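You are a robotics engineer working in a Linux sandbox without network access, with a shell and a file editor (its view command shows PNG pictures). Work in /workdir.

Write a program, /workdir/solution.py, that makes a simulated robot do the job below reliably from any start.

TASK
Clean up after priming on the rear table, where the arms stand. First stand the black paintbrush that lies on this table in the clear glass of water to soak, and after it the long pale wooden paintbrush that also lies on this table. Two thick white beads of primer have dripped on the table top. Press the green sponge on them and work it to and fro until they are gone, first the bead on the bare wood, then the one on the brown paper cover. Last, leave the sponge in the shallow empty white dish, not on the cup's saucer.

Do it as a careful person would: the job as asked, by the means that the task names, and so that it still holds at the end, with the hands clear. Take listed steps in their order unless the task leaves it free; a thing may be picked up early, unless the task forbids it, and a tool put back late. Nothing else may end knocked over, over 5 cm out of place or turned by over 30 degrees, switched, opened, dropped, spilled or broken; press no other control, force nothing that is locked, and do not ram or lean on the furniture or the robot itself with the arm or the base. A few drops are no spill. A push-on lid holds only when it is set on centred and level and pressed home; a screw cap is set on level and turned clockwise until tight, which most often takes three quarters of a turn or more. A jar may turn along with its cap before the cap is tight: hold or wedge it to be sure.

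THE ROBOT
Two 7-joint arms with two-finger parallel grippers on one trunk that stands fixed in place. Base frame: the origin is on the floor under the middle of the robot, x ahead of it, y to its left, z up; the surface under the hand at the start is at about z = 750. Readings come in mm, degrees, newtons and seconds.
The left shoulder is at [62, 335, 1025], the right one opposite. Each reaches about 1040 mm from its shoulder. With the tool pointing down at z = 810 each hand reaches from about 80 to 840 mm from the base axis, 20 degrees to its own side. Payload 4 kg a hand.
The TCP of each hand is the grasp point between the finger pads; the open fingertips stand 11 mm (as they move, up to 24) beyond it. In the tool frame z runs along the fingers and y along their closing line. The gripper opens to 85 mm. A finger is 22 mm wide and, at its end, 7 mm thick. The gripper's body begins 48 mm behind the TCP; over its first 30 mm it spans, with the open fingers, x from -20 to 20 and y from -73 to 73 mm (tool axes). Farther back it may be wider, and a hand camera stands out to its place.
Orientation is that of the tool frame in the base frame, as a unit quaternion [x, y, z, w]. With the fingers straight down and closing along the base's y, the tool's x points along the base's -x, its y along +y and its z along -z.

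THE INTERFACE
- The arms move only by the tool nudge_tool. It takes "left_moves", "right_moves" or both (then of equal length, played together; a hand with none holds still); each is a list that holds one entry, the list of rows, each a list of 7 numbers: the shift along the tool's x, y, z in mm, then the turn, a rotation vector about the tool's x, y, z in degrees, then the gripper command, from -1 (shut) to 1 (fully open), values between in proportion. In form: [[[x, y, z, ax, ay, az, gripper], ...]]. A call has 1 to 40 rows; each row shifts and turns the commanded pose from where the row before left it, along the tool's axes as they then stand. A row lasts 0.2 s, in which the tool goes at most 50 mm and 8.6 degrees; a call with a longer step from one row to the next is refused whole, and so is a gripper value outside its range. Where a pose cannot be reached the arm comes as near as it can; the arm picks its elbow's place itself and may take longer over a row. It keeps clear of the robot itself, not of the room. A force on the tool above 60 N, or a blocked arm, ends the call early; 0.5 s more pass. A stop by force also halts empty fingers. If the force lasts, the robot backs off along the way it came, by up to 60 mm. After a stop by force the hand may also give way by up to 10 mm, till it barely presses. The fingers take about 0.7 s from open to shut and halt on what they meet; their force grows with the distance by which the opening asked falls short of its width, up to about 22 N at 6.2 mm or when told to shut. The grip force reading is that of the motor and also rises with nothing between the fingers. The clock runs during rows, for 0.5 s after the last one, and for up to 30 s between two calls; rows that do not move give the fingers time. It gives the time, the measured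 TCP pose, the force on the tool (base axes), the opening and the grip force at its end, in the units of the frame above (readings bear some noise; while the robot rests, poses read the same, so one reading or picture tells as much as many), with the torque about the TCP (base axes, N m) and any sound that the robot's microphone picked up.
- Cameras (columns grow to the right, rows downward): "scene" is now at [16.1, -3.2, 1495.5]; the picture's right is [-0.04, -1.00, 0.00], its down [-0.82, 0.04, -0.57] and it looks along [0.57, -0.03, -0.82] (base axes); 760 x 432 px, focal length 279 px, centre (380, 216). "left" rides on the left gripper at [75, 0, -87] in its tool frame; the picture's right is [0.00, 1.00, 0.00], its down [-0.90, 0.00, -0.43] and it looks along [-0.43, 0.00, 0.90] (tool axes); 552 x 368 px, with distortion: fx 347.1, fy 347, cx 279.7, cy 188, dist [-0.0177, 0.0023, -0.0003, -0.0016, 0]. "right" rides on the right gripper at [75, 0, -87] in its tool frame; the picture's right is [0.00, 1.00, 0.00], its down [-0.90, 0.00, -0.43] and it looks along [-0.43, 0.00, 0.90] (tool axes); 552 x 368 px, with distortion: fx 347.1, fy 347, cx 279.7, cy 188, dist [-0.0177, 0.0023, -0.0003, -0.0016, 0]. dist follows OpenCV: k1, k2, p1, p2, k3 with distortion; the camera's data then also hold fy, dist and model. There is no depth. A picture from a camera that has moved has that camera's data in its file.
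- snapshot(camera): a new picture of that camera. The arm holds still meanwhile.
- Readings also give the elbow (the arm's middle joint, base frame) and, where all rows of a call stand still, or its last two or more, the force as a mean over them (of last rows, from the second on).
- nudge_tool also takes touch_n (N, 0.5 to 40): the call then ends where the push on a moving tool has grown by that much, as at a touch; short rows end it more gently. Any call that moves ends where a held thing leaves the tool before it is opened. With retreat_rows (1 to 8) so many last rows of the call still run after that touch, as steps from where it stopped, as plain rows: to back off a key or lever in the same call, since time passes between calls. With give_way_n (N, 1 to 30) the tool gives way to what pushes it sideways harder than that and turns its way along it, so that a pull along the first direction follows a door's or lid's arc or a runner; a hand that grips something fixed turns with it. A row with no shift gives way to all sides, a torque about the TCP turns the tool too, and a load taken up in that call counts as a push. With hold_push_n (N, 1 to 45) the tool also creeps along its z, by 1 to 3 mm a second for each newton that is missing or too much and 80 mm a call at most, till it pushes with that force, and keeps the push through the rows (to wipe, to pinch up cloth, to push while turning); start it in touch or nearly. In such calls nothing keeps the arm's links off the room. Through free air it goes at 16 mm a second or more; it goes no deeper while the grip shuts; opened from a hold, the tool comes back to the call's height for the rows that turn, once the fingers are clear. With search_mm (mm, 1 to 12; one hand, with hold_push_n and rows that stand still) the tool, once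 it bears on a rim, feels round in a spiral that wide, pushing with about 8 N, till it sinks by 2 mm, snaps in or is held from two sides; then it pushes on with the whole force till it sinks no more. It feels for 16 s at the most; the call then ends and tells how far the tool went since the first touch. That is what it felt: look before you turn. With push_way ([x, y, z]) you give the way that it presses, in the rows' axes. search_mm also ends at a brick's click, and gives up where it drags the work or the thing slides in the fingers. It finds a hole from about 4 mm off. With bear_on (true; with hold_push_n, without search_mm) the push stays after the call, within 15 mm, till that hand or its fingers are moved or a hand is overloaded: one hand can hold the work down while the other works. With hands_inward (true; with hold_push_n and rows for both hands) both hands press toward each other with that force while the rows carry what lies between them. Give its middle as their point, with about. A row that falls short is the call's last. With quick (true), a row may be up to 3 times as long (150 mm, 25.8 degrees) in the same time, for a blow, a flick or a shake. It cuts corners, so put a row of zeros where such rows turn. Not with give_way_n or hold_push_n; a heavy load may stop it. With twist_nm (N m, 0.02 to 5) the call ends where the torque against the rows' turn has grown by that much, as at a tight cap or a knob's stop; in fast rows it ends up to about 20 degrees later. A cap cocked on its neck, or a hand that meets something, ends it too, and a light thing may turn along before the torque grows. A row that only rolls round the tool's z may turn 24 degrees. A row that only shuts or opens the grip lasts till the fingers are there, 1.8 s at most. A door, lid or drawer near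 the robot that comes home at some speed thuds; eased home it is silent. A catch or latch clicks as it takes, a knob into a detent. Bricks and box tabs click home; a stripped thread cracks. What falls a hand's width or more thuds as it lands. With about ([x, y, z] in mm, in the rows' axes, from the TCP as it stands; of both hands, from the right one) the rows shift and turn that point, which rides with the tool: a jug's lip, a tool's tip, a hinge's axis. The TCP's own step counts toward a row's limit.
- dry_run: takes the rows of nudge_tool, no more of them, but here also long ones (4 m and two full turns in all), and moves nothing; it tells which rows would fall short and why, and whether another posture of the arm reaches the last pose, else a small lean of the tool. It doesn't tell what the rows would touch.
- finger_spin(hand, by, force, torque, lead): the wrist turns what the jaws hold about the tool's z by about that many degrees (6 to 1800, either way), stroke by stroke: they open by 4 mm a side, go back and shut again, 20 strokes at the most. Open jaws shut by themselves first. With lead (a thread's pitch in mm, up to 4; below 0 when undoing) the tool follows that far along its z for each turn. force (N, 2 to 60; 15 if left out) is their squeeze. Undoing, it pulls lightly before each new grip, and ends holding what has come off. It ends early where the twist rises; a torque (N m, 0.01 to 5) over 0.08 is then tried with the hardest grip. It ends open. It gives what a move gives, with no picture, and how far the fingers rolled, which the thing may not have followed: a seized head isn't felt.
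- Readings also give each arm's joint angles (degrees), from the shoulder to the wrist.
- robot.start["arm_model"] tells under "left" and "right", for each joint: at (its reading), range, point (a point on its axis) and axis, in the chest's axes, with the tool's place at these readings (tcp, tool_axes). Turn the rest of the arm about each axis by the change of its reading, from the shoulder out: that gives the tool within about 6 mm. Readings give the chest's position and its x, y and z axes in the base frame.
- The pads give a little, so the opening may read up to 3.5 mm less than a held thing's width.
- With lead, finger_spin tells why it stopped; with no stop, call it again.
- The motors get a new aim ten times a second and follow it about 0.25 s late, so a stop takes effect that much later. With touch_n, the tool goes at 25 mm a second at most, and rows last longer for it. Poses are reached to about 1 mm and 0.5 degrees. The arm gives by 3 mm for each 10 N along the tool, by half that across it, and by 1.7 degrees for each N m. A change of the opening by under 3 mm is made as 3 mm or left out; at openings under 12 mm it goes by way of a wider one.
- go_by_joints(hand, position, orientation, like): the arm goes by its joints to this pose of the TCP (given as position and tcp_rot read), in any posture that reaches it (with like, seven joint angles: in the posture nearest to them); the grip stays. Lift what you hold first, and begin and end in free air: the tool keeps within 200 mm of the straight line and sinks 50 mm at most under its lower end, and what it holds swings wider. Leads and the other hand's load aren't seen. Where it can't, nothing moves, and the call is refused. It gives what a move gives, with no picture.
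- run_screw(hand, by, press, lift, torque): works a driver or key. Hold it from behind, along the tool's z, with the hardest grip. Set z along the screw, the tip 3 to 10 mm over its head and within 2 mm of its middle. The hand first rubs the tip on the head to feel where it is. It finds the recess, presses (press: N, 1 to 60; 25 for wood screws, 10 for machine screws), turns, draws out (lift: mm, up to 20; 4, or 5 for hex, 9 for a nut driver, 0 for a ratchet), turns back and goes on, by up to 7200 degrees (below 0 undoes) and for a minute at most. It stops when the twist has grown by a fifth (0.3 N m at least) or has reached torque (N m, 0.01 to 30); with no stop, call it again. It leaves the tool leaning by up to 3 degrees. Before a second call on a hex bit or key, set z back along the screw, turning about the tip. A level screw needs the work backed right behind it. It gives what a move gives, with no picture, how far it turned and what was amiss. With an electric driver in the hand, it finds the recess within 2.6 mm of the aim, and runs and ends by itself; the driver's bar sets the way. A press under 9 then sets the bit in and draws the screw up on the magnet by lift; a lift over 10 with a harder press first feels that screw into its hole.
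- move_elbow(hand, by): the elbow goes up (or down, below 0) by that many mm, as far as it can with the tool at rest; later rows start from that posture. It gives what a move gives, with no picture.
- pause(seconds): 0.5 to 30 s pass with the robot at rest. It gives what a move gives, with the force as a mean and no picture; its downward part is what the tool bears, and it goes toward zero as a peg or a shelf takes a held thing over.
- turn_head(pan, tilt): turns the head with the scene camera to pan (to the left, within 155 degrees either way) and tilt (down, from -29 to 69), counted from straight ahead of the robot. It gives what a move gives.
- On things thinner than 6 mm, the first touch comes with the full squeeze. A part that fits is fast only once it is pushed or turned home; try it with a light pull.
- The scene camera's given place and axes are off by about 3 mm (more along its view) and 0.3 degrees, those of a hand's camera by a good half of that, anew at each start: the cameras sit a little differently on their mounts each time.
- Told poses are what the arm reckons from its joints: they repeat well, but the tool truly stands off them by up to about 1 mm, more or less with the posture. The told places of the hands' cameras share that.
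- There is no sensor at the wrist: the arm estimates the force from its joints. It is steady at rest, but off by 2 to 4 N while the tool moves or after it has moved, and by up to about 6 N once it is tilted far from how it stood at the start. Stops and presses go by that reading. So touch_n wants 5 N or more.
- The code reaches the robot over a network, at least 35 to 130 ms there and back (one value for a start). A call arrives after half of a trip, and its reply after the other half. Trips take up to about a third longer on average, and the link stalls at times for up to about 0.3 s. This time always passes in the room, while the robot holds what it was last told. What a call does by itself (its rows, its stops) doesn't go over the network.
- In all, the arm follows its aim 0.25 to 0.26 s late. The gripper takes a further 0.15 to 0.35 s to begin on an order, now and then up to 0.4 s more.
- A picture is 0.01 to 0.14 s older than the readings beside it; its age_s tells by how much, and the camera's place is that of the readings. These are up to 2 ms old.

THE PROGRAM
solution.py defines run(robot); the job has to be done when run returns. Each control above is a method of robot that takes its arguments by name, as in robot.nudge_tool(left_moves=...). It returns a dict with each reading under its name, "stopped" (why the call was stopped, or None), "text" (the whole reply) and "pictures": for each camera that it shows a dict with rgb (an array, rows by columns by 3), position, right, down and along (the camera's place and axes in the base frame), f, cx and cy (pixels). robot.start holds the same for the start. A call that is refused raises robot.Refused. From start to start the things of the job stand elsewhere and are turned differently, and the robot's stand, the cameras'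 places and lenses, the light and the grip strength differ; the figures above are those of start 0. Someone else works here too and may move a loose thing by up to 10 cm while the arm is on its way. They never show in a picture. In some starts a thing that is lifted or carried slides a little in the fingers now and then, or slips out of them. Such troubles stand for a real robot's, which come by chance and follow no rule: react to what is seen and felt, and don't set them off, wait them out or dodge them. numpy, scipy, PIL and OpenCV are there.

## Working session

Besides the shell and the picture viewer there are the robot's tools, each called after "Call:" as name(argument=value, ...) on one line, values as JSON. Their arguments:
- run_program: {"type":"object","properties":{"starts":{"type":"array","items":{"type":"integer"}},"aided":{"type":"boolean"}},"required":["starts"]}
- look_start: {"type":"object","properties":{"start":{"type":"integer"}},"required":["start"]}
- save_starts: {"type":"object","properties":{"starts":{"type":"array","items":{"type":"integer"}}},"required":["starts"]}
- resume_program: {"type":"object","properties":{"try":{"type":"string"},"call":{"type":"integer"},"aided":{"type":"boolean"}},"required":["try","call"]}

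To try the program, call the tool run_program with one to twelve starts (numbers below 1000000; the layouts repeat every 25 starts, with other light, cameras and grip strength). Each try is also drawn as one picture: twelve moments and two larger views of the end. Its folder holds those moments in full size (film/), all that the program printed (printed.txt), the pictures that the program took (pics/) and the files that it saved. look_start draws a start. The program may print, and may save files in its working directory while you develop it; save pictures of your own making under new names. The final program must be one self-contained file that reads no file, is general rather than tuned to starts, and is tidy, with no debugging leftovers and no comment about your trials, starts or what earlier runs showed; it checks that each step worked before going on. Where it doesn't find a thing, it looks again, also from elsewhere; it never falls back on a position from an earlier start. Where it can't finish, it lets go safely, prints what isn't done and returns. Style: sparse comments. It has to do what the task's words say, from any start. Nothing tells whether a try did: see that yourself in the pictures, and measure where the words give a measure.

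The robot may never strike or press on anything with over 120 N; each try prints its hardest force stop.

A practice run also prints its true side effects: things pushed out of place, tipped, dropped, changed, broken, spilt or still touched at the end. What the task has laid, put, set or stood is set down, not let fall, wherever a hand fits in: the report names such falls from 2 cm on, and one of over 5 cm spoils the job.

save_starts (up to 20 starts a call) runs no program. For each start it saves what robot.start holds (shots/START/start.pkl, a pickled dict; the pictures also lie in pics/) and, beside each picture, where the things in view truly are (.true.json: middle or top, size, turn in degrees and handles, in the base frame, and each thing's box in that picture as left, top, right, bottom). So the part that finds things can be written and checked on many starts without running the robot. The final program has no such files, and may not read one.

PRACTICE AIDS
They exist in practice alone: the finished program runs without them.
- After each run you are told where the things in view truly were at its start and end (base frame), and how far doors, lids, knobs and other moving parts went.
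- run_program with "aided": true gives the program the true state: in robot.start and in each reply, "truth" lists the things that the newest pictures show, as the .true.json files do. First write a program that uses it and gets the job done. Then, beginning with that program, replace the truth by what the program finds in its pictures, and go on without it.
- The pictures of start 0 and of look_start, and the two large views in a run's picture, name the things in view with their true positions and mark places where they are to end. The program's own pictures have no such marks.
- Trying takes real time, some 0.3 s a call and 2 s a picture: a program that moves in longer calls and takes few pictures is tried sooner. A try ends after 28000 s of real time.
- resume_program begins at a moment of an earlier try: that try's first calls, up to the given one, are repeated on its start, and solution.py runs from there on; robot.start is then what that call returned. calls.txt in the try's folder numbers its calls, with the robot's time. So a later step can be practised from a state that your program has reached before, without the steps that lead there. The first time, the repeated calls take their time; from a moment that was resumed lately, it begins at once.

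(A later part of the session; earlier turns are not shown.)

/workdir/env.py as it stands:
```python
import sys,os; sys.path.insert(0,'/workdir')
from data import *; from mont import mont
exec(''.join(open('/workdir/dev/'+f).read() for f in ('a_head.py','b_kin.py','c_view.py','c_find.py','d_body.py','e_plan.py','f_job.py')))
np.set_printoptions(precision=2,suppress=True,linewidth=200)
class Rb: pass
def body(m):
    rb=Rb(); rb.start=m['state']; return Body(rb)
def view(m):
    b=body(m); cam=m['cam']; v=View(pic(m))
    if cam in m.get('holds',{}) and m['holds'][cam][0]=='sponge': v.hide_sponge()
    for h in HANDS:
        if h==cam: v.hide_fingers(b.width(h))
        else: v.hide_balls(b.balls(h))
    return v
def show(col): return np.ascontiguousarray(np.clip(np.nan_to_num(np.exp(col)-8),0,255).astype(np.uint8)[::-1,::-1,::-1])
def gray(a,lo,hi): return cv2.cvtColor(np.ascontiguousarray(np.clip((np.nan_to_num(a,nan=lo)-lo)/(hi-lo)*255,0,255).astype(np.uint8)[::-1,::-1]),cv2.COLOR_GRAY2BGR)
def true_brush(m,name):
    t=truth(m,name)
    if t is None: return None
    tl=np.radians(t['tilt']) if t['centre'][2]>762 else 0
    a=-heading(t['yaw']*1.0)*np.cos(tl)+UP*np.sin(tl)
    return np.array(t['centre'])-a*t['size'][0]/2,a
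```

```bash
cd /workdir && sed -n 520,1000p solution.py
```

```text
    for mask, _ in blobs(is_green(colours), points, 2200, 14000):
        extent = (points[mask] @ ways.T).max(0) + 0.5
        centre = points[mask].mean(0)

        def fit(x, y, turn):
            length, width = np.abs(heading(turn) @ ways.T), np.abs(heading(turn + 90) @ ways.T)
            face = np.stack([x, y], -1) @ ways[:, :2].T + 7
            face += (SPONGE_SIZE[0] / 2 - 7) * length + (SPONGE_SIZE[1] / 2 - 7) * width
            foot = ways @ view.eye * (1 - shrink) + shrink * face
            return -np.abs(np.maximum(face, foot) - extent).mean(-1)

        misfit, (x, y, turn) = max((climb(fit, [*centre[:2], turn], (18, 18, 30), 6) for turn in (0, 60, 120)),
                                   key=lambda result: result[0])
        whole = np.isfinite(colours[ring_round(mask, 0, 4), 0]).mean()
        finds.append(Find(whole ** 2 / (1 - misfit / 4), np.array([x, y, base]), heading(turn)))
    return finds


def find_beads(view, middle, half):
    points, colours = view.plan(at_height(middle, TABLE + 1), half, 1.5)
    white = whiteness(colours)
    blue = colours[..., 2]
    mask = (white - surround(white, 91) > 0.14) & (blue - surround(blue, 91) > 0.2)
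    finds = []
    for blob, area in blobs(mask, points, 700, 3800):
        ring = ring_round(blob, 3, 9)
        contrast = np.nanmedian(white[blob]) - white[ring]
        lighter = np.median(blue[blob]) - blue[ring]
        spread, axes = np.linalg.eigh(np.cov(points[blob][:, :2].T))
        solid = area / (4 * np.pi * np.sqrt(spread.prod()))
        score = ((contrast > 0.12) & (lighter > 0.2)).mean() * min(1, solid / 0.93) ** 4
        score *= np.exp(-np.log(area / 1900) ** 2) * min(1, 1.7 * np.sqrt(spread[0] / spread[1]))
        finds.append(Find(score, at_height(points[blob].mean(0), TABLE), at_height(axes[:, 1], 0)))
    return finds


def white_marks(view, middle):
    """Points of the table round middle, which of them are whiter than the surface about them, and which are seen."""
    points, colours = view.plan(at_height(middle, TABLE), 110, 0.8)
    colours = cv2.GaussianBlur(colours, (0, 0), 1.0)
    # Red is left out: it may be at its limit in bright light.
    white, blue = colours[..., 2] - colours[..., 1], colours[..., 2]
    thick = (white - surround(white, 161) > 0.17) & (blue - surround(blue, 161) > -0.25)
    faint = (white - surround(white, 41) > 0.085) & (blue - surround(blue, 41) > 0.15)
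    speck = np.minimum(white - surround(white, 15), blue - surround(blue, 15)) > 0.07
    seen = ~ring_round(np.isnan(white) | (np.nan_to_num(np.nanmedian(blue) - blue) > 1.0), -1, 4)
    return points, (thick | faint | speck) & seen, seen


def off_plain(view, points):
    """Where the surface differs in hue from that about it: film, tape and the table's edge."""
    colours = cv2.GaussianBlur(view.sample(points), (0, 0), 1.5)
    white = colours[..., 2] - colours[..., 1]
    return np.abs(white - surround(white, 161)) > 0.08


def yellowness(view, middle):
    """Of the table round a point; bare wood has more of it than brown paper."""
    ring = view.sample(middle + np.array([38, 46, 54])[:, None, None] * heading(np.arange(0, 360, 10)))
    yellow = (ring[..., 1] - ring[..., 2])[np.isfinite(ring[..., 0])]
    return np.median(yellow) if len(yellow) else np.nan


def clutter(view, points):
    """Roughly, how much lies on the table at each point: 0 where it is bare, up to 1, as beyond its edges."""
    places, colours = view.plan(np.array([600, -100, TABLE]), 750, 3.0)
    light = brightness(colours)
    busy = np.nan_to_num((np.nanmedian(light[150:300, 170:380]) - light) / 0.25 - 1.4, nan=0.3)
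    for cue, size, scale in ((whiteness(colours), 15, 0.12), (whiteness(colours), 91, 0.25), (light, 15, 0.3)):
        busy = np.maximum(busy, np.nan_to_num(np.abs(cue - surround(cue, size)) / scale - 0.4))
    busy = np.minimum(3 * cv2.GaussianBlur(np.clip(busy, 0, 1), (0, 0), 3), 1)
    index = np.clip(np.round((points - places[0, 0])[..., :2] / 3).astype(int), 0, len(busy) - 1)
    return busy[index[..., 0], index[..., 1]]


# How each thing is found, the score that makes it sure, its half length and width, and the distance to look from.
Thing = namedtuple("Thing", "name find sure half distance")
GLASS = Thing("glass", find_glasses, 0.45, (45, 45), 380)
DISH = Thing("dish", find_dishes, 0.5, (58, 58), 360)
SPONGE = Thing("sponge", find_sponges, 0.35, (55, 42), 300)
BEAD = Thing("bead of primer", find_beads, 0.7, (45, 45), 290)
LYING = {brush.name: Thing(brush.name, partial(find_brushes, brush), 0.62, (brush.length / 2 + 12, 20), 320)
         for brush in (BLACK, PALE)}


def strongest(finds):
    return max(finds, key=lambda find: find.score, default=Find(0.0, np.zeros(3), heading(0.0)))


def extremes(thing, find):
    ahead, aside = thing.half[0] * find.axis, thing.half[1] * np.cross(UP, find.axis)
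    return find.at + np.array([0 * ahead, ahead, -ahead, aside, -aside])


# ---------------------------------------------------------------- moving

Routes = namedtuple("Routes", "cost P R Q goal")
WAY_STEPS = 16
ORDINARY = [-50, 15, 0, 75, 0, 90, 0]


class Body:
    """The robot's arms, and what they have to keep clear of."""

    def __init__(self, robot):
        self.robot = robot
        self.now = robot.start
        self.arms = {hand: Arm(robot.start, hand) for hand in HANDS}
        self.opening = {hand: 85.0 for hand in HANDS}
        self.load = {hand: NO_BALLS for hand in HANDS}
        self.claimed = {hand: NO_BALLS for hand in HANDS}
        self.posts = {"mast": (np.zeros(3), 60.0, 1600.0)}
        self.rods = {}
        self.dice, self.whim = np.random.default_rng(0), 0.0

    def pose(self, hand):
        return np.array(self.now[hand + "_position"]), Rotation.from_quat(self.now[hand + "_tcp_rot"]).as_matrix()

    def joints(self, hand):
        return np.array(self.now[hand + "_joint angles"])

    def width(self, hand):
        return self.now[hand + "_opening"]

    def balls(self, hand, q=None):
        centres, radii = self.arms[hand].balls(self.joints(hand) if q is None else q, self.width(hand))
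        return np.vstack([np.column_stack([centres, radii]), [*(self.arms[hand].shoulder - 90 * UP), 60]])

    def room_of(self, hand):
        """Balls of an arm, of what it holds and of the room that it is about to need."""
        p, R = self.pose(hand)
        load = self.load[hand][::2]
        return np.vstack([self.balls(hand), np.column_stack([p + load[:, :3] @ R.T, load[:, 3]]), self.claimed[hand]])

    def gap(self, centres, radii):
        gaps = [gap_to_post(centres, radii, *post) for post in self.posts.values()]
        return np.min(gaps + [gap_to_balls(centres, radii, balls) for balls in self.rods.values()], 0)

    def state(self, hand):
        return self.joints(hand), *self.pose(hand)

    def rate(self, hand, start, P, R, close, opening=None, load=None):
        """Cost and postures of each path from a state. From the step close on, fingers and load may near the work."""
        arm, (q, p, rot) = self.arms[hand], start
        P, R = joined((np.tile(p, (len(P), 1, 1)), np.tile(rot, (len(P), 1, 1, 1))), (P, R))
        Q, miss = arm.track(q, P, R)
        cost = np.where(miss < 1.5, arm.strain(Q[:, 1:]), np.inf)
        live = np.flatnonzero(miss < 1.5)
        if not len(live):
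            return cost, Q[:, 1:]
        steps = np.arange(-1, P.shape[1] - 1)
        excused = 1e3 * (steps >= close)
        centres, radii = arm.balls(Q[live], opening or max(self.width(hand), self.opening[hand]))
        height = centres[..., 2] - radii - TABLE
        other = self.room_of(OTHER[hand])
        checks = [(self.gap(centres, radii), 4, 45),
                  (gap_to_balls(centres, radii, other), 35, 90),
                  (height[..., 6:].min(-1), 32, 66),
                  (height.min(-1) + excused, 64, 85)]
        load = self.load[hand] if load is None else load
        if len(load):
            centres, radii = P[live, :, None] + load[:, :3] @ flip(R[live]), load[:, 3]
            checks += [(self.gap(centres, radii) + excused, 8, 25),
                       (gap_to_balls(centres, radii, other), 35, 70),
                       ((centres[..., 2] - radii).min(-1) - TABLE + excused, 64, 85)]
        for gap, least, ample in checks:
            # A path may begin closer than is allowed, if it gets no worse.
            least = np.where(steps < WAY_STEPS // 4, np.minimum(least, gap[:, :1] - 2), least)
            cost[live] += np.where((gap < least).any(1), np.inf, 3 * np.clip(1 - gap[:, 1:].min(1) / ample, 0, 1) ** 2)
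        return cost, Q[:, 1:]

    def rows(self, hand, P, R):
        p, rot = self.pose(hand)
        P, R = np.vstack([p, P]), np.concatenate([rot[None], R])
        shifts = apply(flip(R[:-1]), np.diff(P, axis=0))
        turns = np.degrees(rotvec(flip(R[:-1]) @ R[1:]))
        return np.column_stack([shifts, turns, np.full(len(shifts), self.opening[hand] / 42.5 - 1)])

    def best(self, hand, routes):
        """Index of a cheap route that the robot agrees it can follow, or None; whim varies the choice on a retry."""
        for i in cheapest(routes.cost + self.whim * self.dice.random(len(routes.cost)), 12):
            try:
                reply = self.robot.dry_run(**{hand + "_moves": [self.rows(hand, routes.P[i], routes.R[i]).tolist()]})
            except self.robot.Refused:
                continue
            if "short" not in reply["text"]:
                return i
        return None

    def send(self, hand, rows, **options):
        """Plays rows; tells whether they were stopped."""
        for part in np.array_split(rows, -(-len(rows) // 40)):
            try:
                self.now = self.robot.nudge_tool(**{hand + "_moves": [part.tolist()]}, **options)
            except self.robot.Refused as refusal:
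                raise Trouble(f"a move was refused: {refusal}") from None
            if self.now["stopped"]:
                if "left the tool" in self.now["stopped"]:
                    raise Slip("what was held slipped out of the fingers")
                return True
        return False

    def follow(self, hand, P, R, pace=1.0):
        """Goes through the poses, easing in and out; tells whether it was stopped."""
        p, rot = self.pose(hand)
        P, R = np.vstack([p, P]), np.concatenate([rot[None], R])
        turns = rotvec(flip(R[:-1]) @ R[1:])
        effort = np.maximum(np.linalg.norm(np.diff(P, axis=0), axis=1) / 44, np.linalg.norm(turns, axis=1) / 0.13)
        clock = np.concatenate([[0], np.cumsum(effort / pace + 1e-6)])
        n = int(clock[-1]) + 3
        speed = np.minimum(np.minimum(np.arange(1, n + 1), np.arange(n, 0, -1)), 2)
        t = np.cumsum(speed) / speed.sum() * clock[-1]
        k = np.clip(np.searchsorted(clock, t) - 1, 0, len(effort) - 1)
        share = ((t - clock[k]) / np.diff(clock)[k])[:, None]
        P, R = P[k] + share * (P[k + 1] - P[k]), R[k] @ Rotation.from_rotvec(share * turns[k]).as_matrix()
        return self.send(hand, self.rows(hand, P, R))

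    def go(self, hand, P, R, pace=1.0):
        """Follows a path to its end."""
        if self.follow(hand, P, R, pace):
            raise Trouble(f"the {hand} arm was stopped: {self.now['stopped']}")
        p, rot = self.pose(hand)
        if np.linalg.norm(p - P[-1]) > 12 or np.linalg.norm(rotvec(rot.T @ R[-1])) > 0.08:
            raise Trouble(f"the {hand} arm fell short of its goal")

    def move(self, hand, points, R=None, pace=1.0):
        P = np.atleast_2d(points)
        self.go(hand, P, np.tile(self.pose(hand)[1] if R is None else R, (len(P), 1, 1)), pace)

    def feel(self, hand, goal, force=5.0, step=1.0):
        """Creeps toward goal until a touch; gives the distance that is left."""
        p, R = self.pose(hand)
        n = max(1, round(np.linalg.norm(goal - p) / step))
        self.send(hand, self.rows(hand, np.linspace(p, goal, n + 1)[1:], np.tile(R, (n, 1, 1))), touch_n=force)
        return np.linalg.norm(goal - self.pose(hand)[0])

    def fingers(self, hand, opening):
        self.opening[hand] = min(opening, 85)
        self.send(hand, np.tile([0, 0, 0, 0, 0, 0, self.opening[hand] / 42.5 - 1], (3, 1)))

    def routes(self, hand, stops, R, price, few, opening=None, arches=(0, 90)):
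        """Ways to the first stop of a few goals, and on through their other stops, which are close to the work."""
        goal, long_way, arch = grid(few, (0, 1), arches)
        goal, stops = goal.astype(int), stops.reshape(len(R), -1, 3)
        onward = stops[goal, 1:], np.repeat(R[goal, None], stops.shape[1] - 1, 1)
        P, RR = joined(sweep(*self.pose(hand), stops[goal, 0], R[goal], WAY_STEPS, long_way > 0, arch), onward)
        cost, Q = self.rate(hand, self.state(hand), P, RR, WAY_STEPS, opening)
        return Routes(cost + arch / 300 + price[goal], P, RR, Q, goal)

    def travel(self, hand, stops, R, price, opening=None):
        """Goes to the first stop of the best goal and gives its index, or None if none can be reached."""
        order = cheapest(price + self.whim * self.dice.random(len(price)), 400)
        low, high = (0, 90), (170, 250)
        for few, arches in ((order[:30], low), (order[30:160], low), (order[:30], high), (order[160:], low)):
            if len(few):
                routes = self.routes(hand, stops, R, price, few, opening, arches)
                i = self.best(hand, routes)
                if i is not None:
                    self.opening[hand] = opening or self.opening[hand]
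                    self.go(hand, routes.P[i, :WAY_STEPS], routes.R[i, :WAY_STEPS], 0.8 if len(self.load[hand]) else 1)
                    return routes.goal[i]
        return None

    def back_off(self, hand, distance):
        p, R = self.pose(hand)
        self.follow(hand, (p - distance * R[:, 2])[None], R[None], 0.4)

    def park(self, hand):
        """Takes the hand out to its own side, high and clear of the head camera's view, and untwists the arm."""
        spot = np.array([270, 660 * SIDE[hand], 1160])
        if apart(self.pose(hand)[0], spot) < 10 and self.pose(hand)[0][2] > spot[2] - 10:
            return
        R = frame(heading(SIDE[hand] * np.arange(-30, 151, 30)), -UP)
        if self.travel(hand, np.tile(spot, (len(R), 1)), R, np.abs(np.arange(-90, 91, 30)) / 90, 85) is None:
            self.rise(hand)
        elif abs(self.joints(hand)[2]) < 60:
            return
        self.unwind(hand, spot, R[3])

    def rise(self, hand):
        here, rot = self.pose(hand)
        inward = unit(level(self.arms[hand].shoulder - here))
        back, aside, z = grid((0, 90, 180, 270), (-120, 0, 120), (1100, 1170, 1240))
        spots = level(here) + np.column_stack([back, aside, z]) @ [inward, np.cross(UP, inward), UP]
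        if self.travel(hand, spots, np.tile(rot, (len(z), 1, 1)), (1240 - z) / 35) is None and here[2] < 1100:
            self.follow(hand, (here + (1100 - here[2]) * (UP + 0.3 * inward))[None], rot[None])

    def unwind(self, hand, p, R):
        """Goes by the joints to about this pose, in an ordinary posture."""
        for goal, posture in product((p + 60 * UP, p + [130, -200 * SIDE[hand], 60]), ({"like": ORDINARY}, {})):
            try:
                self.now = self.robot.go_by_joints(hand=hand, position=goal.tolist(),
                                                   orientation=Rotation.from_matrix(R).as_quat().tolist(), **posture)
                return
            except self.robot.Refused:
                continue
        raise Trouble(f"the {hand} arm found no way back")

    def aim(self, hand, points, distance, slants, avoid=(), facing=None):
        """Brings the hand's camera to see the points, past its load, from elsewhere than the eyes to avoid and if
        it can from along facing; tells whether it got there."""
        target, loaded = (points.min(0) + points.max(0)) / 2, len(self.load[hand]) > 0
        trials = grid(slants, range(0, 360, 30), range(0, 360, 30), (1, 1.25, 1.5), (-0.55, 0.55) if loaded else (0,))
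        slant, azimuth, roll, far, aside = trials[:, (trials[0] > 0) | (trials[1] == 0)]
        back = apply(turned(heading(azimuth), slant), UP)
        sight = np.column_stack([aside, np.full(len(aside), -0.13), np.ones(len(aside))]) @ CAMERA_AXES
        R = frame(heading(roll), -back) @ flip(frame([1, 0, 0], sight))
        eye = target + back * distance * far[:, None]
        p = eye - apply(R, CAMERA_AT)
        x, y, z = np.moveaxis((points - eye[:, None]) @ R @ CAMERA_AXES.T, -1, 0)
        u, v = np.abs(x / z), y / z
        free = (u > 0.35) & (v < 0.2) if loaded else (v < 0.14) | (u < 0.3) & (v < 0.45)
        cost = (slant / 35) ** 2 + 2 * (far - 1) + 8 * (1 - (free & (u < 0.76) & (v > -0.49)).mean(1))
        cost += 0.4 * np.linalg.norm(rotvec(self.pose(hand)[1].T @ R), axis=1) + 2 * (1 + R[:, 2, 2])
        other = self.room_of(OTHER[hand])
        for balls, weight in [(other, 10)] + [(balls, 4) for balls in self.rods.values()]:
            cost += weight * np.clip(1 - gap_to_lines(points, eye[:, None], balls) / 15, 0, 1).mean(1)
        for earlier in avoid:
            cost += 6 * np.clip(1 - np.linalg.norm(eye - earlier, axis=1) / (0.5 * distance), 0, 1)
        if facing is not None:
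            cost += 5 * (1 - np.abs(back @ facing))
        palm = hand_balls(85)
        centres = p[:, None] + palm[:, :3] @ flip(R)
        room = np.minimum(self.gap(centres, palm[:, 3]), gap_to_balls(centres, palm[:, 3], other) - 35)
        cost += 3 * np.clip(1 - room / 50, 0, 1) ** 2
        cost[(self.arms[hand].stretch(p, R) > 715) | (room < 5)] = np.inf
        return self.travel(hand, p, R, cost, None if loaded else 85) is not None


# ---------------------------------------------------------------- grasps and places

LIFT = 95.0
FIRM_ROLL = 10
SPONGE_GRIP = 38.0
GRIP_HEIGHT, WIPE_HEIGHT = 11.0, 5.0
OVER, INSIDE = 17, 20
STROKES = np.array([(1, 0), (-1, 0), (1, 0), (-1, 0), (-1, 1), (1, 1), (-1, 1), (1, 1), (1, -1), (-1, -1), (1, -1),
                    (-1, -1), (-0.7, 1), (0, -1), (0.7, 1), (0.7, -1), (0, 0)]) * [24.0, 17.0]


def brush_balls(brush, tip, axis):
    along = np.linspace(7, brush.length - 4, 30)
    centres = tip[..., None, :] + along[:, None] * axis[..., None, :]
    radii = np.interp(along, *brush.outline) + 0.5
    return np.concatenate([centres, np.broadcast_to(radii[:, None], centres.shape[:-1] + (1,))], -1)


def sponge_balls(found):
    ahead, aside = grid((-28, 0, 28), (-14, 14))
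    centres = found.at + ahead[:, None] * found.axis + aside[:, None] * np.cross(UP, found.axis) + 13 * UP
    return np.column_stack([centres, np.full(len(centres), 20.0)])


def down_to(p, hover):
    """Stops from p + hover down to p."""
    return p[:, None] + np.linspace(1, 0, 4)[:, None] * np.reshape(hover, (-1, 1, 3))


def brush_grasps(brush, found, most_roll):
    """Tool poses that pinch a lying brush with the fingertips at the table, and a price for each."""
    share, pitch, roll, way = grid((0.58, 0.66, 0.74), range(-24, 25, 12), range(-most_roll, most_roll + 1, 5), (1, -1))
    R = turned(found.axis, roll) @ turned(np.cross(UP, found.axis), pitch) @ frame(way[:, None] * found.axis, -UP)
    half = np.interp(share * brush.length, *brush.outline)
    spot = at_height(found.at, TABLE) + (share[:, None] - 0.5) * brush.length * found.axis + half[:, None] * UP
    corner = 11 * np.abs(R[:, 2, 0]) + (half + 7) * np.abs(R[:, 2, 1])
    back = finger_reach(0) + (half - corner) / R[:, 2, 2]
    price = (pitch / 14) ** 2 + (roll / 6) ** 2 + np.abs(roll) / 10 + (share - 0.58) * 5
    return spot - back[:, None] * R[..., 2], R, price


def sponge_grasps(found):
    """Tool poses that take the sponge across its width, leaning so that the hand reaches far, and their prices."""
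    pitch, way = grid((-15, -25, -5, 10), (1, -1))
    R = frame(way[:, None] * found.axis, -UP)
    R = turned(R[..., 1], pitch) @ R
    tips = found.at + (GRIP_HEIGHT + 11 * np.abs(R[:, 2, :1])) * UP
    return tips - finger_reach(SPONGE_GRIP) * R[..., 2], R, ((pitch + 15) / 8) ** 2


def brush_stands(body, brush, glass):
    """Ways to lean a brush in the glass: where its tip starts and ends, its axis, and a price for each."""
    azimuth, aside = grid(range(0, 360, 15), (0, -10, 10, -16, 16) if body.rods else (0,))
    out, across = heading(azimuth), heading(azimuth + 90)
    foot, lip = np.sqrt(21 ** 2 - aside ** 2), np.sqrt(28 ** 2 - aside ** 2)
    end = at_height(glass, GLASS_FLOOR + 4) - foot[:, None] * out + aside[:, None] * across
    depth = GLASS_RIM - end[0, 2]
    axis = unit((foot + lip)[:, None] * out + depth * UP)
    begin = end + (foot[:, None] * out + depth * UP) * (depth + 32) / depth
    price = np.abs(aside) / 16
    for balls in body.rods.values():
        own = brush_balls(brush, np.linspace(begin, end, 9, axis=1), axis[:, None])
        price += np.clip(1 - gap_to_balls(own[..., :3], own[..., 3], balls).min(1) / 5, 0, None) * 1.5
    return begin, end, axis, price


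def stand_routes(body, hand, brush, glass, beads, start, held, count):
    """Routes from the state start for a brush that is held so in the tool frame, leaning away from the beads.
    At step OVER it is over the glass and at INSIDE in it; then the hand draws back."""
    _, p, R = start
    begin, end, lean, price = brush_stands(body, brush, glass)
    for bead in beads:
        price = price + 4 * np.clip(1 - apart(end + 200 * lean, bead.find.at) / 230, 0, 1)
    stand, spin = grid(range(len(end)), range(-105, 106, 15))
    stand = stand.astype(int)
    goal = turned(lean[stand], spin) @ frame(-UP, lean[stand]) @ frame(UP, held.axis).T
    over, down = begin[stand] - apply(goal, held.tip), end[stand] - apply(goal, held.tip)
    palm = hand_balls(45)
    room = body.gap(down[:, None] + palm[:, :3] @ flip(goal), palm[:, 3])
    price = price[stand] + 1.2 * (spin / 90) ** 2
    rough = price + 3 * np.clip(1 - room / 45, 0, 1) ** 2 + 0.4 * np.linalg.norm(rotvec(R.T @ goal), axis=1)
    stretch = np.array([body.arms[hand].stretch(over, goal), body.arms[hand].stretch(down, goal)])
    rough += np.clip(stretch.max(0) - 690, 0, None) / 30 + np.clip(380 - stretch.min(0), 0, None) / 60
    rough[(stretch.max(0) > 731) | (room < 5) | (goal[:, 2, 2] > 0.1)] = np.inf
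    if not np.isfinite(rough).any():
        return Routes(np.array([np.inf]), None, None, None, None)
    i, long_way, arch = grid(cheapest(rough, count), (0, 1), (15, 110))
    i = i.astype(int)
    P, RR = joined(sweep(p, R, over[i], goal[i], OVER + 1, long_way > 0, arch),
                   sweep(over[i], goal[i], down[i], goal[i], INSIDE - OVER),
                   sweep(down[i], goal[i], down[i] - 65 * goal[i, :, 2], goal[i], 2))
    cost, Q = body.rate(hand, start, P, RR, OVER + 1, 35, brush_balls(brush, held.tip, held.axis))
    return Routes(cost + price[i] + arch / 300, P, RR, Q, i)


# ---------------------------------------------------------------- the job

# What a hand holds, and the tool's pose as it took it, from the spot of the table under the thing's middle.
Hold = namedtuple("Hold", "name offset R")
Bead = namedtuple("Bead", "find zone")
STEEP, SLANTED = (0, 12, 25, 38), (25, 38, 50, 62)
WORKSPACE = np.array([600.0, -100.0, TABLE]), 680
BETWEEN_ARMS = np.array([520.0, -60.0, TABLE])


def hands_for(point):
    return HANDS if point[1] > -60 else HANDS[::-1]


def in_tool(brush, found, p, R):
    return Fit(found.score, R.T @ (found.at - found.axis * brush.length / 2 - p), R.T @ found.axis)


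class Job:
    def __init__(self, robot):
        self.robot, self.body = robot, Body(robot)
        self.views, self.known, self.holds = [], {}, {}
        self.handled, self.beads = [], []

    # ---- looking

    def look(self, camera):
        view = View(self.robot.snapshot(camera=camera)["pictures"][camera])
        if camera in self.holds and self.holds[camera].name == SPONGE.name and view.hide_sponge() < 0.06:
            self.drop_hold(camera)
            raise Slip("the sponge is not in the fingers")
        for hand in HANDS:
            if hand == camera:
                view.hide_fingers(self.body.width(hand))
            else:
                view.hide_balls(self.body.balls(hand))
        return view

    def survey(self, thorough=False):
        """Looks over the table with the head; thoroughly, also with the hands."""
        body = self.body
        free = [hand for hand in HANDS if hand not in self.holds]
        for hand in free:
            body.park(hand)
        body.now = self.robot.turn_head(pan=-8, tilt=56)
        self.views = [self.look("scene")]
        roll = strongest(find_rolls(self.views[0], *WORKSPACE))
        if roll.score > 0.8:
            body.posts["roll"] = (roll.at, ROLL_RADIUS + 3, ROLL_TOP + 3)
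        for hand in free if thorough else ():
            for x, y in ((380, 60), (380, 400), (700, 380), (700, 60)):
                if body.aim(hand, np.array([[x, y * SIDE[hand], TABLE]]), 480, STEEP):
                    self.views.append(self.look(hand))
            body.park(hand)

    def guesses(self, thing):
        finds = [find for view in self.views for find in thing.find(view, *WORKSPACE)]
```

```bash
cd /workdir && sed -n 1000,1480p solution.py
```

```text
        finds = [find for view in self.views for find in thing.find(view, *WORKSPACE)]
        kept = []
        for find in sorted(finds, key=lambda find: -find.score):
            if find.score > 0.4 * thing.sure and all(apart(find.at, other.at) > 40 for other in kept):
                kept.append(find)
        return kept

    def view_at(self, thing, find, avoid=()):
        tops = [rod[-1, :3] for rod in self.body.rods.values() if thing is GLASS]
        return self.view_of(np.vstack([extremes(thing, find)] + tops), thing.distance, avoid)

    def view_of(self, points, distance, avoid=()):
        """A picture of the points from a hand: from the one with the sponge if there is one."""
        for hand in sorted(hands_for(points[0]), key=lambda hand: hand not in self.holds):
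            if OTHER[hand] not in self.holds:
                self.body.park(OTHER[hand])
            if self.body.aim(hand, points, distance, STEEP, avoid):
                return self.look(hand)
        raise OutOfSight("no hand can get a look at it")

    def confirm(self, thing, guess, eyes, other):
        """Looks at a guessed place from near by; gives the find and its picture, or None."""
        for _ in range(3):
            view = self.view_at(thing, guess, eyes)
            found = strongest(find for find in thing.find(view, guess.at, 200) if other(find))
            if found.score < 0.6 * thing.sure:
                eyes.append(view.eye)
                return None
            if np.isfinite(view.sample(extremes(thing, found))).all() and apart(found.at, guess.at) < 50:
                if found.score >= thing.sure:
                    return found, view
            if apart(found.at, guess.at) < 15:
                eyes.append(view.eye)
            guess = found
        return (found, view) if found.score >= thing.sure else None

    def locate(self, thing, besides=()):
        """Finds a thing, looking again and from elsewhere where it has to; gives the find and its picture."""
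        def other(find):
            return all(apart(find.at, spot) > 90 for spot in besides)

        eyes = []
        for effort in range(0 if thing.name in self.known and not besides else 1, 5):
            if effort > 1 or not self.views:
                self.survey(thorough=effort > 2)
            guesses = self.guesses(thing) if effort else [self.known[thing.name]]
            for guess in list(filter(other, guesses))[:min(effort, 3) or 1]:
                with suppress(OutOfSight):
                    result = self.confirm(thing, guess, eyes, other)
                    if result:
                        self.note(thing, result[0])
                        return result
        raise Trouble(f"the {thing.name} was not found")

    def note(self, thing, found):
        if thing is GLASS:
            for rod in self.body.rods.values():
                rod[:, :3] += level(found.at - self.body.posts[GLASS.name][0])
            self.body.posts[GLASS.name] = (found.at, GLASS_RADIUS + 2, GLASS_RIM)
        self.known[thing.name] = found

    # ---- taking and setting down

    def take_hold(self, hand, name, spot, balls):
        p, R = self.body.pose(hand)
        self.holds[hand] = Hold(name, p - spot, R)
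        self.body.load[hand] = np.column_stack([(balls[:, :3] - p) @ R, balls[:, 3]])
        self.known.pop(name, None)

    def drop_hold(self, hand):
        self.holds.pop(hand, None)
        self.body.load[hand] = self.body.claimed[hand] = NO_BALLS

    def let_go(self, hand, distance=LIFT, opening=32):
        sponge = hand in self.holds and self.holds[hand].name == SPONGE.name
        self.drop_hold(hand)
        self.body.fingers(hand, max(76 if sponge else opening, self.body.width(hand)))
        self.body.back_off(hand, distance)

    def poses_at(self, hand, spots, turns):
        """Tool poses that hold the load over spots of the table as it lay, turned about the vertical."""
        return spots + apply(turned(UP, turns), self.holds[hand].offset), turned(UP, turns) @ self.holds[hand].R

    def price_of(self, hand, P, R):
        """For the load's sweep over the table through the points P (goal, point, 3), and for the arm's reach."""
        load = self.body.load[hand]
        centres = P[:, :, None] + (load[:, :3] @ flip(R))[:, None]
        rims = centres[..., None, :] + load[:, 3, None, None] * heading(np.arange(0, 360, 90))
        stretch = self.body.arms[hand].stretch(P, R[:, None]).max(1)
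        price = 8 * clutter(self.views[0], rims).mean((1, 2, 3)) + np.clip(stretch - 660, 0, None) / 25
        return np.where((self.body.gap(centres, load[:, 3]).min(1) < 3) | (stretch > 731), np.inf, price)

    def lay_down(self, hand):
        """Sets the load on bare table where both arms reach it."""
        x, y, turns = grid(range(-160, 161, 40), range(-160, 161, 40), range(0, 360, 30))
        p, R = self.poses_at(hand, BETWEEN_ARMS + np.column_stack([x, y, 0 * x]), turns)
        price = 2 * self.price_of(hand, p[:, None], R) + np.hypot(x, y) / 120
        if self.body.travel(hand, down_to(p, LIFT * UP), R, price) is None:
            raise Trouble(f"no place was found to lay the {self.holds[hand].name} down")
        self.body.feel(hand, at_height(self.body.pose(hand)[0], p[0, 2] + 1), 6, 3)
        self.let_go(hand)

    def recover(self):
        """Gets both hands empty and out of the way."""
        body = self.body
        body.now = self.robot.pause(seconds=1)
        for hand in sorted(HANDS, key=lambda hand: (hand in self.holds, -body.pose(hand)[0][2])):
            if hand in self.holds and self.still_holds(hand):
                p, R = body.pose(hand)
                bottom = p[2] + body.load[hand][:, :3] @ R[2] - body.load[hand][:, 3]
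                if bottom.mean() < TABLE + 15:
                    self.let_go(hand)
                else:
                    body.follow(hand, (p + max(GLASS_RIM + 15 - bottom.min(), 5) * UP)[None], R[None], 0.4)
                    self.lay_down(hand)
            elif body.pose(hand)[0][2] < 1000 or hand in self.holds:
                self.let_go(hand, 80)
            body.park(hand)
        self.views = []

    def still_holds(self, hand):
        if self.holds[hand].name != SPONGE.name:
            return 5 < self.body.width(hand) < 20
        return View(self.robot.snapshot(camera=hand)["pictures"][hand]).hide_sponge() >= 0.06

    # ---- the brushes

    def soak(self, brush):
        if brush in self.handled and brush in self.standing():
            return
        for _ in range(4):
            if GLASS.name not in self.known:
                self.locate(GLASS)
            found = self.locate(LYING[brush.name])[0]
            self.body.rods.pop(brush.name, None)
            for hand in hands_for(found.at):
                self.body.park(OTHER[hand])
                held = self.pick(hand, brush, found, FIRM_ROLL, for_glass=True)
                if held:
                    self.stand(hand, brush, held)
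                    if brush not in self.standing():
                        raise Trouble(f"the {brush.name} is not seen standing in the glass")
                    return
            self.bring_nearer(brush, found)
        raise Trouble(f"no grasp takes the {brush.name} to the glass")

    def pick(self, hand, brush, found, most_roll, for_glass=False):
        """Pinches a lying brush; gives how it lies in the tool frame, or None if this hand has no such grasp."""
        body = self.body
        p, R, price = brush_grasps(brush, found, most_roll)
        stops = down_to(p, -LIFT * R[..., 2])
        price[body.arms[hand].stretch(stops, R[:, None]).max(1) > 731] = np.inf
        if not np.isfinite(price).any():
            return None
        routes = body.routes(hand, stops, R, price, cheapest(price, 24), 32)
        if for_glass:
            onward = np.full(len(routes.cost), np.inf)
            for i in cheapest(routes.cost, 10):
                k = routes.goal[i]
                onward[i] = stand_routes(body, hand, brush, self.known[GLASS.name].at, self.beads,
                                         (routes.Q[i, WAY_STEPS - 1], stops[k, 0], R[k]),
                                         in_tool(brush, found, p[k], R[k]), 25).cost.min()
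            routes = routes._replace(cost=routes.cost + onward)
        i = body.best(hand, routes)
        if i is None:
            return None
        body.opening[hand] = 32
        body.go(hand, routes.P[i, :WAY_STEPS], routes.R[i, :WAY_STEPS])
        seen = fit_lying(self.look(hand), brush, found.at, found.axis, (2, 6, 3), unseen=0.6)
        if seen.score < 0.48:
            raise Trouble(f"the {brush.name} is no longer where it lay")
        turn = frame(seen.axis, UP) @ frame(found.axis, UP).T
        p, R = seen.at + turn @ (p[routes.goal[i]] - found.at), turn @ R[routes.goal[i]]
        body.move(hand, [p - 40 * R[:, 2], p - 8 * R[:, 2]], R, 0.6)
        body.fingers(hand, 19)
        body.feel(hand, p + 4 * R[:, 2])
        body.fingers(hand, 0)
        if body.width(hand) > 15:
            body.fingers(hand, 0)
        if not 6 < body.width(hand) < 17:
            raise Trouble(f"the fingers missed the {brush.name}: they read {body.width(hand)} mm")
        tip = seen.at - seen.axis * brush.length / 2
        if for_glass:
            self.check_pinch(OTHER[hand], brush, seen)
        self.take_hold(hand, brush.name, at_height(seen.at, TABLE), brush_balls(brush, tip, seen.axis))
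        if brush not in self.handled:
            self.handled.append(brush)
        return in_tool(brush, seen, *body.pose(hand))

    def check_pinch(self, watcher, brush, found):
        """Has the other hand see that a pinched brush still reaches as far each way as it did."""
        if self.body.aim(watcher, found.at + np.outer([-0.6, -0.3, 0.6], found.axis) * brush.length, 400, SLANTED):
            view = self.look(watcher)
            self.body.park(watcher)
            kept, moved = (fit_lying(view, brush, found.at, found.axis, (span, 4, 2)) for span in (6, 105))
            if moved.score > kept.score + 0.05:
                raise Trouble(f"the {brush.name} is not pinched at the place that was aimed at")

    def bring_nearer(self, brush, found):
        """Lays a brush where both arms reach it, or slides it inward if it lies too far for a firm grasp."""
        body, hand = self.body, hands_for(found.at)[0]
        body.park(OTHER[hand])
        if self.pick(hand, brush, found, FIRM_ROLL):
            body.back_off(hand, LIFT)
            self.lay_down(hand)
        elif self.pick(hand, brush, found, 25):
            self.slide_inward(hand)
        else:
            raise Trouble(f"the {brush.name} is out of reach")
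        self.survey()

    def slide_inward(self, hand):
        body = self.body
        p, R = body.pose(hand)
        inward = unit(level(body.arms[hand].shoulder - p))
        turn, length = grid(range(-75, 76, 15), (25, 45, 65, 90))
        shift = length[:, None] * apply(turned(UP, turn), inward)
        slides = p + 2 * UP + np.linspace(0, 1, 6)[:, None] * shift[:, None]
        P = np.concatenate([slides, down_to(slides[:, -1], -LIFT * R[:, 2])[:, ::-1]], 1)
        R = np.tile(R, P.shape[:2] + (1, 1))
        price = self.price_of(hand, slides[:, 2:], R[:, 0]) - shift @ inward / 25
        price += body.rate(hand, body.state(hand), P, R, 0, 32, NO_BALLS)[0]
        if np.isfinite(price).any():
            with suppress(Slip):
                body.move(hand, slides[np.argmin(price)], None, 0.2)
        self.let_go(hand)

    def stand(self, hand, brush, held):
        """Carries the brush to the glass and lowers it in, while the other hand watches."""
        body, watcher = self.body, OTHER[hand]
        body.back_off(hand, LIFT)
        for _ in range(6):
            glass = self.known[GLASS.name]
            routes = stand_routes(body, hand, brush, glass.at, self.beads, body.state(hand), held, 100)
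            i = body.best(hand, routes)
            now = None
            if i is not None:
                P, R = routes.P[i], routes.R[i]
                body.go(hand, P[:OVER + 1], R[:OVER + 1], 0.7)
                body.claimed[hand] = np.vstack([body.balls(hand, routes.Q[i, k]) for k in (INSIDE, -1)])
                now = self.watch(hand, brush, held)
            if now is None:
                body.whim += 1
                body.park(watcher)
                continue
            if max(np.linalg.norm(now.tip - held.tip), 130 * np.linalg.norm(now.axis - held.axis)) > 9:
                held, body.load[hand] = now, brush_balls(brush, now.tip, now.axis)
                continue
            if apart(glass.at, self.known[GLASS.name].at) > 7:
                continue
            goal = P[INSIDE] + level(self.known[GLASS.name].at - glass.at) / 2
            left = body.feel(hand, goal, 5, 4)
            if left > 12:
                body.move(hand, goal + (left + 6) * unit(P[OVER] - goal), None, 0.3)
                left = body.feel(hand, goal, 6, 3)
            if left < 30 and self.sees_glass(self.look(watcher)) and apart(glass.at, self.known[GLASS.name].at) < 20:
                p, R = body.pose(hand)
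                body.rods[brush.name] = brush_balls(brush, p + R @ held.tip, R @ held.axis)
                self.let_go(hand, 65, 45)
                for one in (watcher, hand):
                    body.park(one)
                return
            body.move(hand, P[OVER], None, 0.4)
            body.whim += 1
        del self.known[GLASS.name]
        raise Trouble(f"the {brush.name} found no way into the glass")

    def sees_glass(self, view):
        """Notes the glass where the picture shows it clearly; a faint rim counts only at the known place."""
        known = self.known[GLASS.name].at
        finds = find_glasses(view, known, 150)
        if strongest(finds).score >= 0.4:
            self.note(GLASS, strongest(finds))
            return True
        return any(find.score > 0.1 and apart(find.at, known) < 9 for find in finds)

    def watch(self, hand, brush, held):
        """Finds the glass anew under a held brush; gives how the brush now lies in the tool frame, or None."""
        body, watcher, eyes = self.body, OTHER[hand], []
        for _ in range(3):
            p, R = body.pose(hand)
            tip, axis, glass = p + R @ held.tip, R @ held.axis, self.known[GLASS.name]
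            points = np.vstack([extremes(GLASS, glass)[1:], tip + np.outer([0, 0.3, 0.95, 1.05], axis) * brush.length])
            if not body.aim(watcher, points, 400, SLANTED, eyes, facing=R[:, 1]):
                break
            view = self.look(watcher)
            if not self.still_holds(hand):
                raise Slip(f"the {brush.name} slipped out of the fingers")
            eyes.append(view.eye)
            if self.sees_glass(view):
                for rod in body.rods.values():
                    view.hide_balls(rod, 2)
                fit = fit_held(view, brush, tip, axis, p + 18 * R[:, 2], R[:, 1])
                if fit.score >= 0.4:
                    return Fit(fit.score, R.T @ (fit.tip - p), R.T @ fit.axis)
        return None

    def standing(self):
        """The brushes that are seen standing in the glass, from two sides."""
        glass, view = self.locate(GLASS)
        views, brushes = [view, self.view_at(GLASS, glass, [view.eye])], []
        for brush in self.handled:
            fit = fit_standing(views, brush, glass.at)
            # A shadow can pass for a faint brush, so one that was not let go in the glass has to show clearly.
            if fit.score > (0.24 if brush.name in self.body.rods else 0.45):
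                brushes.append(brush)
                self.body.rods[brush.name] = brush_balls(brush, fit.tip, fit.axis)
                for view in views:
                    view.hide_balls(self.body.rods[brush.name], 1.5)
        return brushes

    # ---- the sponge

    def find_both_beads(self):
        """Notes each bead with the zone round it where white marks are primer, the one on the wood first."""
        beads = []
        for _ in range(2):
            self.known.pop(BEAD.name, None)
            found, view = self.locate(BEAD, [bead.find.at for bead in beads])
            points, marks, seen = white_marks(view, found.at)
            labels = cv2.connectedComponents(marks.astype(np.uint8))[1]
            own = labels == np.bincount(labels[marks & (apart(points, found.at) < 20)], minlength=1).argmax()
            foreign = ring_round((marks | ~seen | off_plain(view, points)) & ~ring_round(own, -1, 10), -1, 8)
            beads.append(Bead(found, ring_round(own, -1, 4) | (apart(points, found.at) < 66) & ~foreign))
        first, second = (bead.find.at for bead in beads)
        yellow = np.nan_to_num(yellowness(self.views[0], first) - yellowness(self.views[0], second))
        self.beads = beads if yellow + (second[1] - first[1]) / 8000 > 0 else beads[::-1]

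    def sponge_hand(self):
        """The hand that holds the sponge; if need be it is first taken, for choice by the hand on the dish's side."""
        if self.holds:
            return next(iter(self.holds))
        self.survey()
        dish = self.known.get(DISH.name) or strongest(self.guesses(DISH))
        body, found = self.body, self.locate(SPONGE)[0]
        if dish.score and apart(found.at, dish.at) < DISH_RADIUS + 20:
            found = found._replace(at=at_height(found.at, DISH_SEAT))
        p, R, price = sponge_grasps(found)
        for hand in hands_for(dish.at if dish.score else found.at):
            body.park(OTHER[hand])
            k = body.travel(hand, down_to(p, LIFT * UP), R, price, 85)
            if k is not None:
                break
        else:
            raise Trouble("the sponge is out of reach")
        seen = strongest(find_sponges(self.look(hand), found.at, 160, base=found.at[2]))
        if apart(seen.at, found.at) > 9 or abs(seen.axis @ found.axis) < 0.97:
            raise Trouble("the sponge is no longer where it lay")
        body.move(hand, p[k] + 30 * UP, R[k], 0.6)
        if body.feel(hand, p[k], 8, 3) > 4:
            raise Trouble("a finger met something on its way down round the sponge")
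        along, toward = np.arange(0, 80.0), found.axis * np.sign(found.axis @ R[k][:, 0])
        green = is_green(self.look(hand).sample(found.at + np.outer(along, toward)))
        if abs(along[green].max(initial=0) - SPONGE_SIZE[0] / 2) > 16:
            raise Trouble("the sponge's middle is not between the fingers")
        body.fingers(hand, SPONGE_GRIP)
        self.take_hold(hand, SPONGE.name, found.at, sponge_balls(found))
        body.move(hand, p[k] + LIFT * UP, R[k], 0.5)
        self.look(hand)
        return hand

    def wipe(self, which):
        bead = self.beads[which]
        hand, spot = self.sponge_hand(), bead.find.at
        for earlier in range(6):
            self.rub(hand, spot, bead.find.at, WIPE_HEIGHT - min(earlier, 2))
            area, spot = self.primer_left(bead)
            # After three rubs, a speck that stays is taken for a mark of the table.
            if area < (1 if earlier < 2 else 20):
                return
        raise Trouble("primer is left after wiping")

    def primer_left(self, bead):
        """The area of the zone that is still white, and the middle of its largest patch."""
        unseen, white, wanted = bead.zone.copy(), np.zeros_like(bead.zone), extremes(BEAD, bead.find)
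        for _ in range(4):
            points, marks, seen = white_marks(self.view_of(wanted, 370), bead.find.at)
            white |= marks & unseen
            unseen &= ~seen
            if unseen.sum() < 0.04 * bead.zone.sum():
                labels = cv2.connectedComponents(white.astype(np.uint8))[1]
                largest = labels == np.bincount(labels[white], minlength=1).argmax()
                return white.sum() * apart(points[0, 0], points[0, 1]) ** 2, points[largest].mean(0)
            wanted = points[unseen][::unseen.sum() // 12]
        raise Trouble("the wiped place cannot be seen")

    def rub(self, hand, spot, middle, height):
        """Presses the sponge on the spot until the fingertips are at that height, and works it to and fro; where
        things are in the way, it keeps nearer to the bead's middle."""
        body = self.body
        turns, size, inward = grid(range(0, 360, 15), (1, 0.6), (0, 18) if apart(spot, middle) > 18 else (0,))
        p, R = self.poses_at(hand, spot + inward[:, None] * unit(middle - spot) + (height - GRIP_HEIGHT) * UP, turns)
        ways = np.stack([unit(level(R[..., 0])), R[..., 1]], 1) * size[:, None, None]
        corners = p[:, None] + grid((-24, 24), (-17, 17)).T @ ways
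        price = self.price_of(hand, corners, R) + 8 * (1 - size) + inward / 40
        price += 0.3 * np.linalg.norm(rotvec(body.pose(hand)[1].T @ R), axis=1)
        k = body.travel(hand, np.concatenate([down_to(p, (LIFT + 6) * UP), corners], 1), R, price)
        if k is None:
            raise Trouble("the sponge cannot be brought to the bead")
        body.move(hand, p[k] + 25 * UP, R[k], 0.6)
        if body.feel(hand, p[k], 16, 3) > 12:
            raise Trouble("something is under the sponge")
        body.move(hand, p[k] + STROKES @ ways[k], R[k], 0.25)
        body.move(hand, p[k] + (LIFT + 6) * UP, R[k], 0.5)

    def put_away(self):
        body = self.body
        for _ in range(3):
            hand = self.sponge_hand()
            dish = self.locate(DISH)[0]
            p, R = self.poses_at(hand, at_height(dish.at, DISH_SEAT), np.arange(0, 360, 15.0))
            price = np.clip(body.arms[hand].stretch(p, R) - 660, 0, None) / 25
            price += 0.3 * np.linalg.norm(rotvec(body.pose(hand)[1].T @ R), axis=1)
            k = body.travel(hand, down_to(p, LIFT * UP), R, price)
            if k is None:
                raise Trouble("the sponge cannot be brought to the dish")
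            seen = strongest(find_dishes(self.look(hand), dish.at, 20))
            if seen.score < 0.2 or apart(seen.at, dish.at) > 8:
                continue
            body.move(hand, p[k] + 20 * UP, R[k], 0.6)
            body.feel(hand, p[k], 6, 2)
            self.let_go(hand)
            view = self.view_of(extremes(DISH, dish), 300)
            sponge = strongest(find_sponges(view, dish.at, 160, base=DISH_SEAT))
            view.hide_sponge()
            dish = strongest(find_dishes(view, dish.at, 120))
            if min(sponge.score, dish.score) > 0.25 and apart(sponge.at, dish.at) < 16:
                return
        raise Trouble("the sponge is not seen in the middle of the dish")

    def finish(self):
        standing = self.standing()
        for brush in (BLACK, PALE):
            if brush not in standing:
                self.soak(brush)
        for hand in HANDS:
            self.body.park(hand)


def attempt(job, step):
    """Tries a step a few times, from empty hands after each failure; tells whether it worked."""
    for failures in range(6):
        job.body.whim = min(failures, 3)
        try:
            if not job.views:
                job.survey()
            step()
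            return True
        except Exception as trouble:
            print("Trouble:", trouble)
        for _ in range(3):
            try:
                job.recover()
                break
            except Exception as trouble:
                job.body.whim += 1
                print("Trouble while letting go:", trouble)
    return False


def run(robot):
    job = Job(robot)
    steps = [("find the two beads", job.find_both_beads),
             ("stand the black brush in the glass", partial(job.soak, BLACK)),
             ("stand the pale brush in the glass", partial(job.soak, PALE)),
             ("wipe the bead off the wood", partial(job.wipe, 0)),
             ("wipe the bead off the paper", partial(job.wipe, 1)),
             ("leave the sponge in the dish", job.put_away),
             ("check the brushes and clear the hands", job.finish)]
    for done, (name, step) in enumerate(steps):
        if not attempt(job, step):
            print("Not done:", "; ".join(name for name, _ in steps[done:]))
            return
        print("Done:", name)
```

```bash
cd /workdir && python verify.py 'runs/014_start48' && cat verify.py
```

```text
# wiped places of unaided runs: before (first near picture) and after (last clear picture)
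from env import *
import glob,warnings,json; warnings.simplefilter('ignore')
def views(d):
    for f in sorted(glob.glob(d+'/pics/*.png')):
        p=json.load(open(f[:-4]+'.json')); p['rgb']=cv2.imread(f)[...,::-1].copy()
        yield os.path.basename(f)[:-4],p
ims=[]
for d in sorted(g for a in sys.argv[1:] for g in glob.glob(a)):
    V=[(n,p) for n,p in views(d) if not n.startswith('000')]
    hand=[(n,p) for n,p in V if 'scene' not in n]
    beads=[]
    for n,p in hand[:6]:
        v=View(p); t=(TABLE-v.eye[2])/v.axes[2][2]
        for f in find_beads(v,v.eye+t*v.axes[2],150):
            if f.score>0.7 and all(apart(f.at,b[0])>90 for b in beads) and len(beads)<2: beads.append((f.at,v))
    for b,v0 in beads:
        best=None
        for n,p in hand:
            v=View(p); share=v.hide_sponge()
            if share<0.08: continue
            v.hide_fingers(39)
            pts,c=v.plan(b,45,2)
            if np.isfinite(c[...,0]).mean()>0.93 and np.linalg.norm(v.eye-b)<520 and unit(b-v.eye)@v.axes[2]>0.78 and (best is None or np.linalg.norm(v.eye-b)<440 or True): best=(n,v)
        row=[show(v0.plan(b,80,0.8)[1])]
        if best:
            p,c=best[1].plan(b,80,0.8); c2=cv2.GaussianBlur(c,(0,0),1); w=c2[...,2]-c2[...,1]
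            row+=[show(c),gray(w-surround(w,61),-0.08,0.12)]
        else: row+=[row[0]*0]*2
        im=np.hstack(row); cv2.putText(im,f"{os.path.basename(d)} {best and best[0]} {b[:2].round()}",(3,16),0,0.55,(255,0,255),2); ims.append(im)
mont(ims,'view/a.png',4 if len(ims)>12 else 2,0.72)
```

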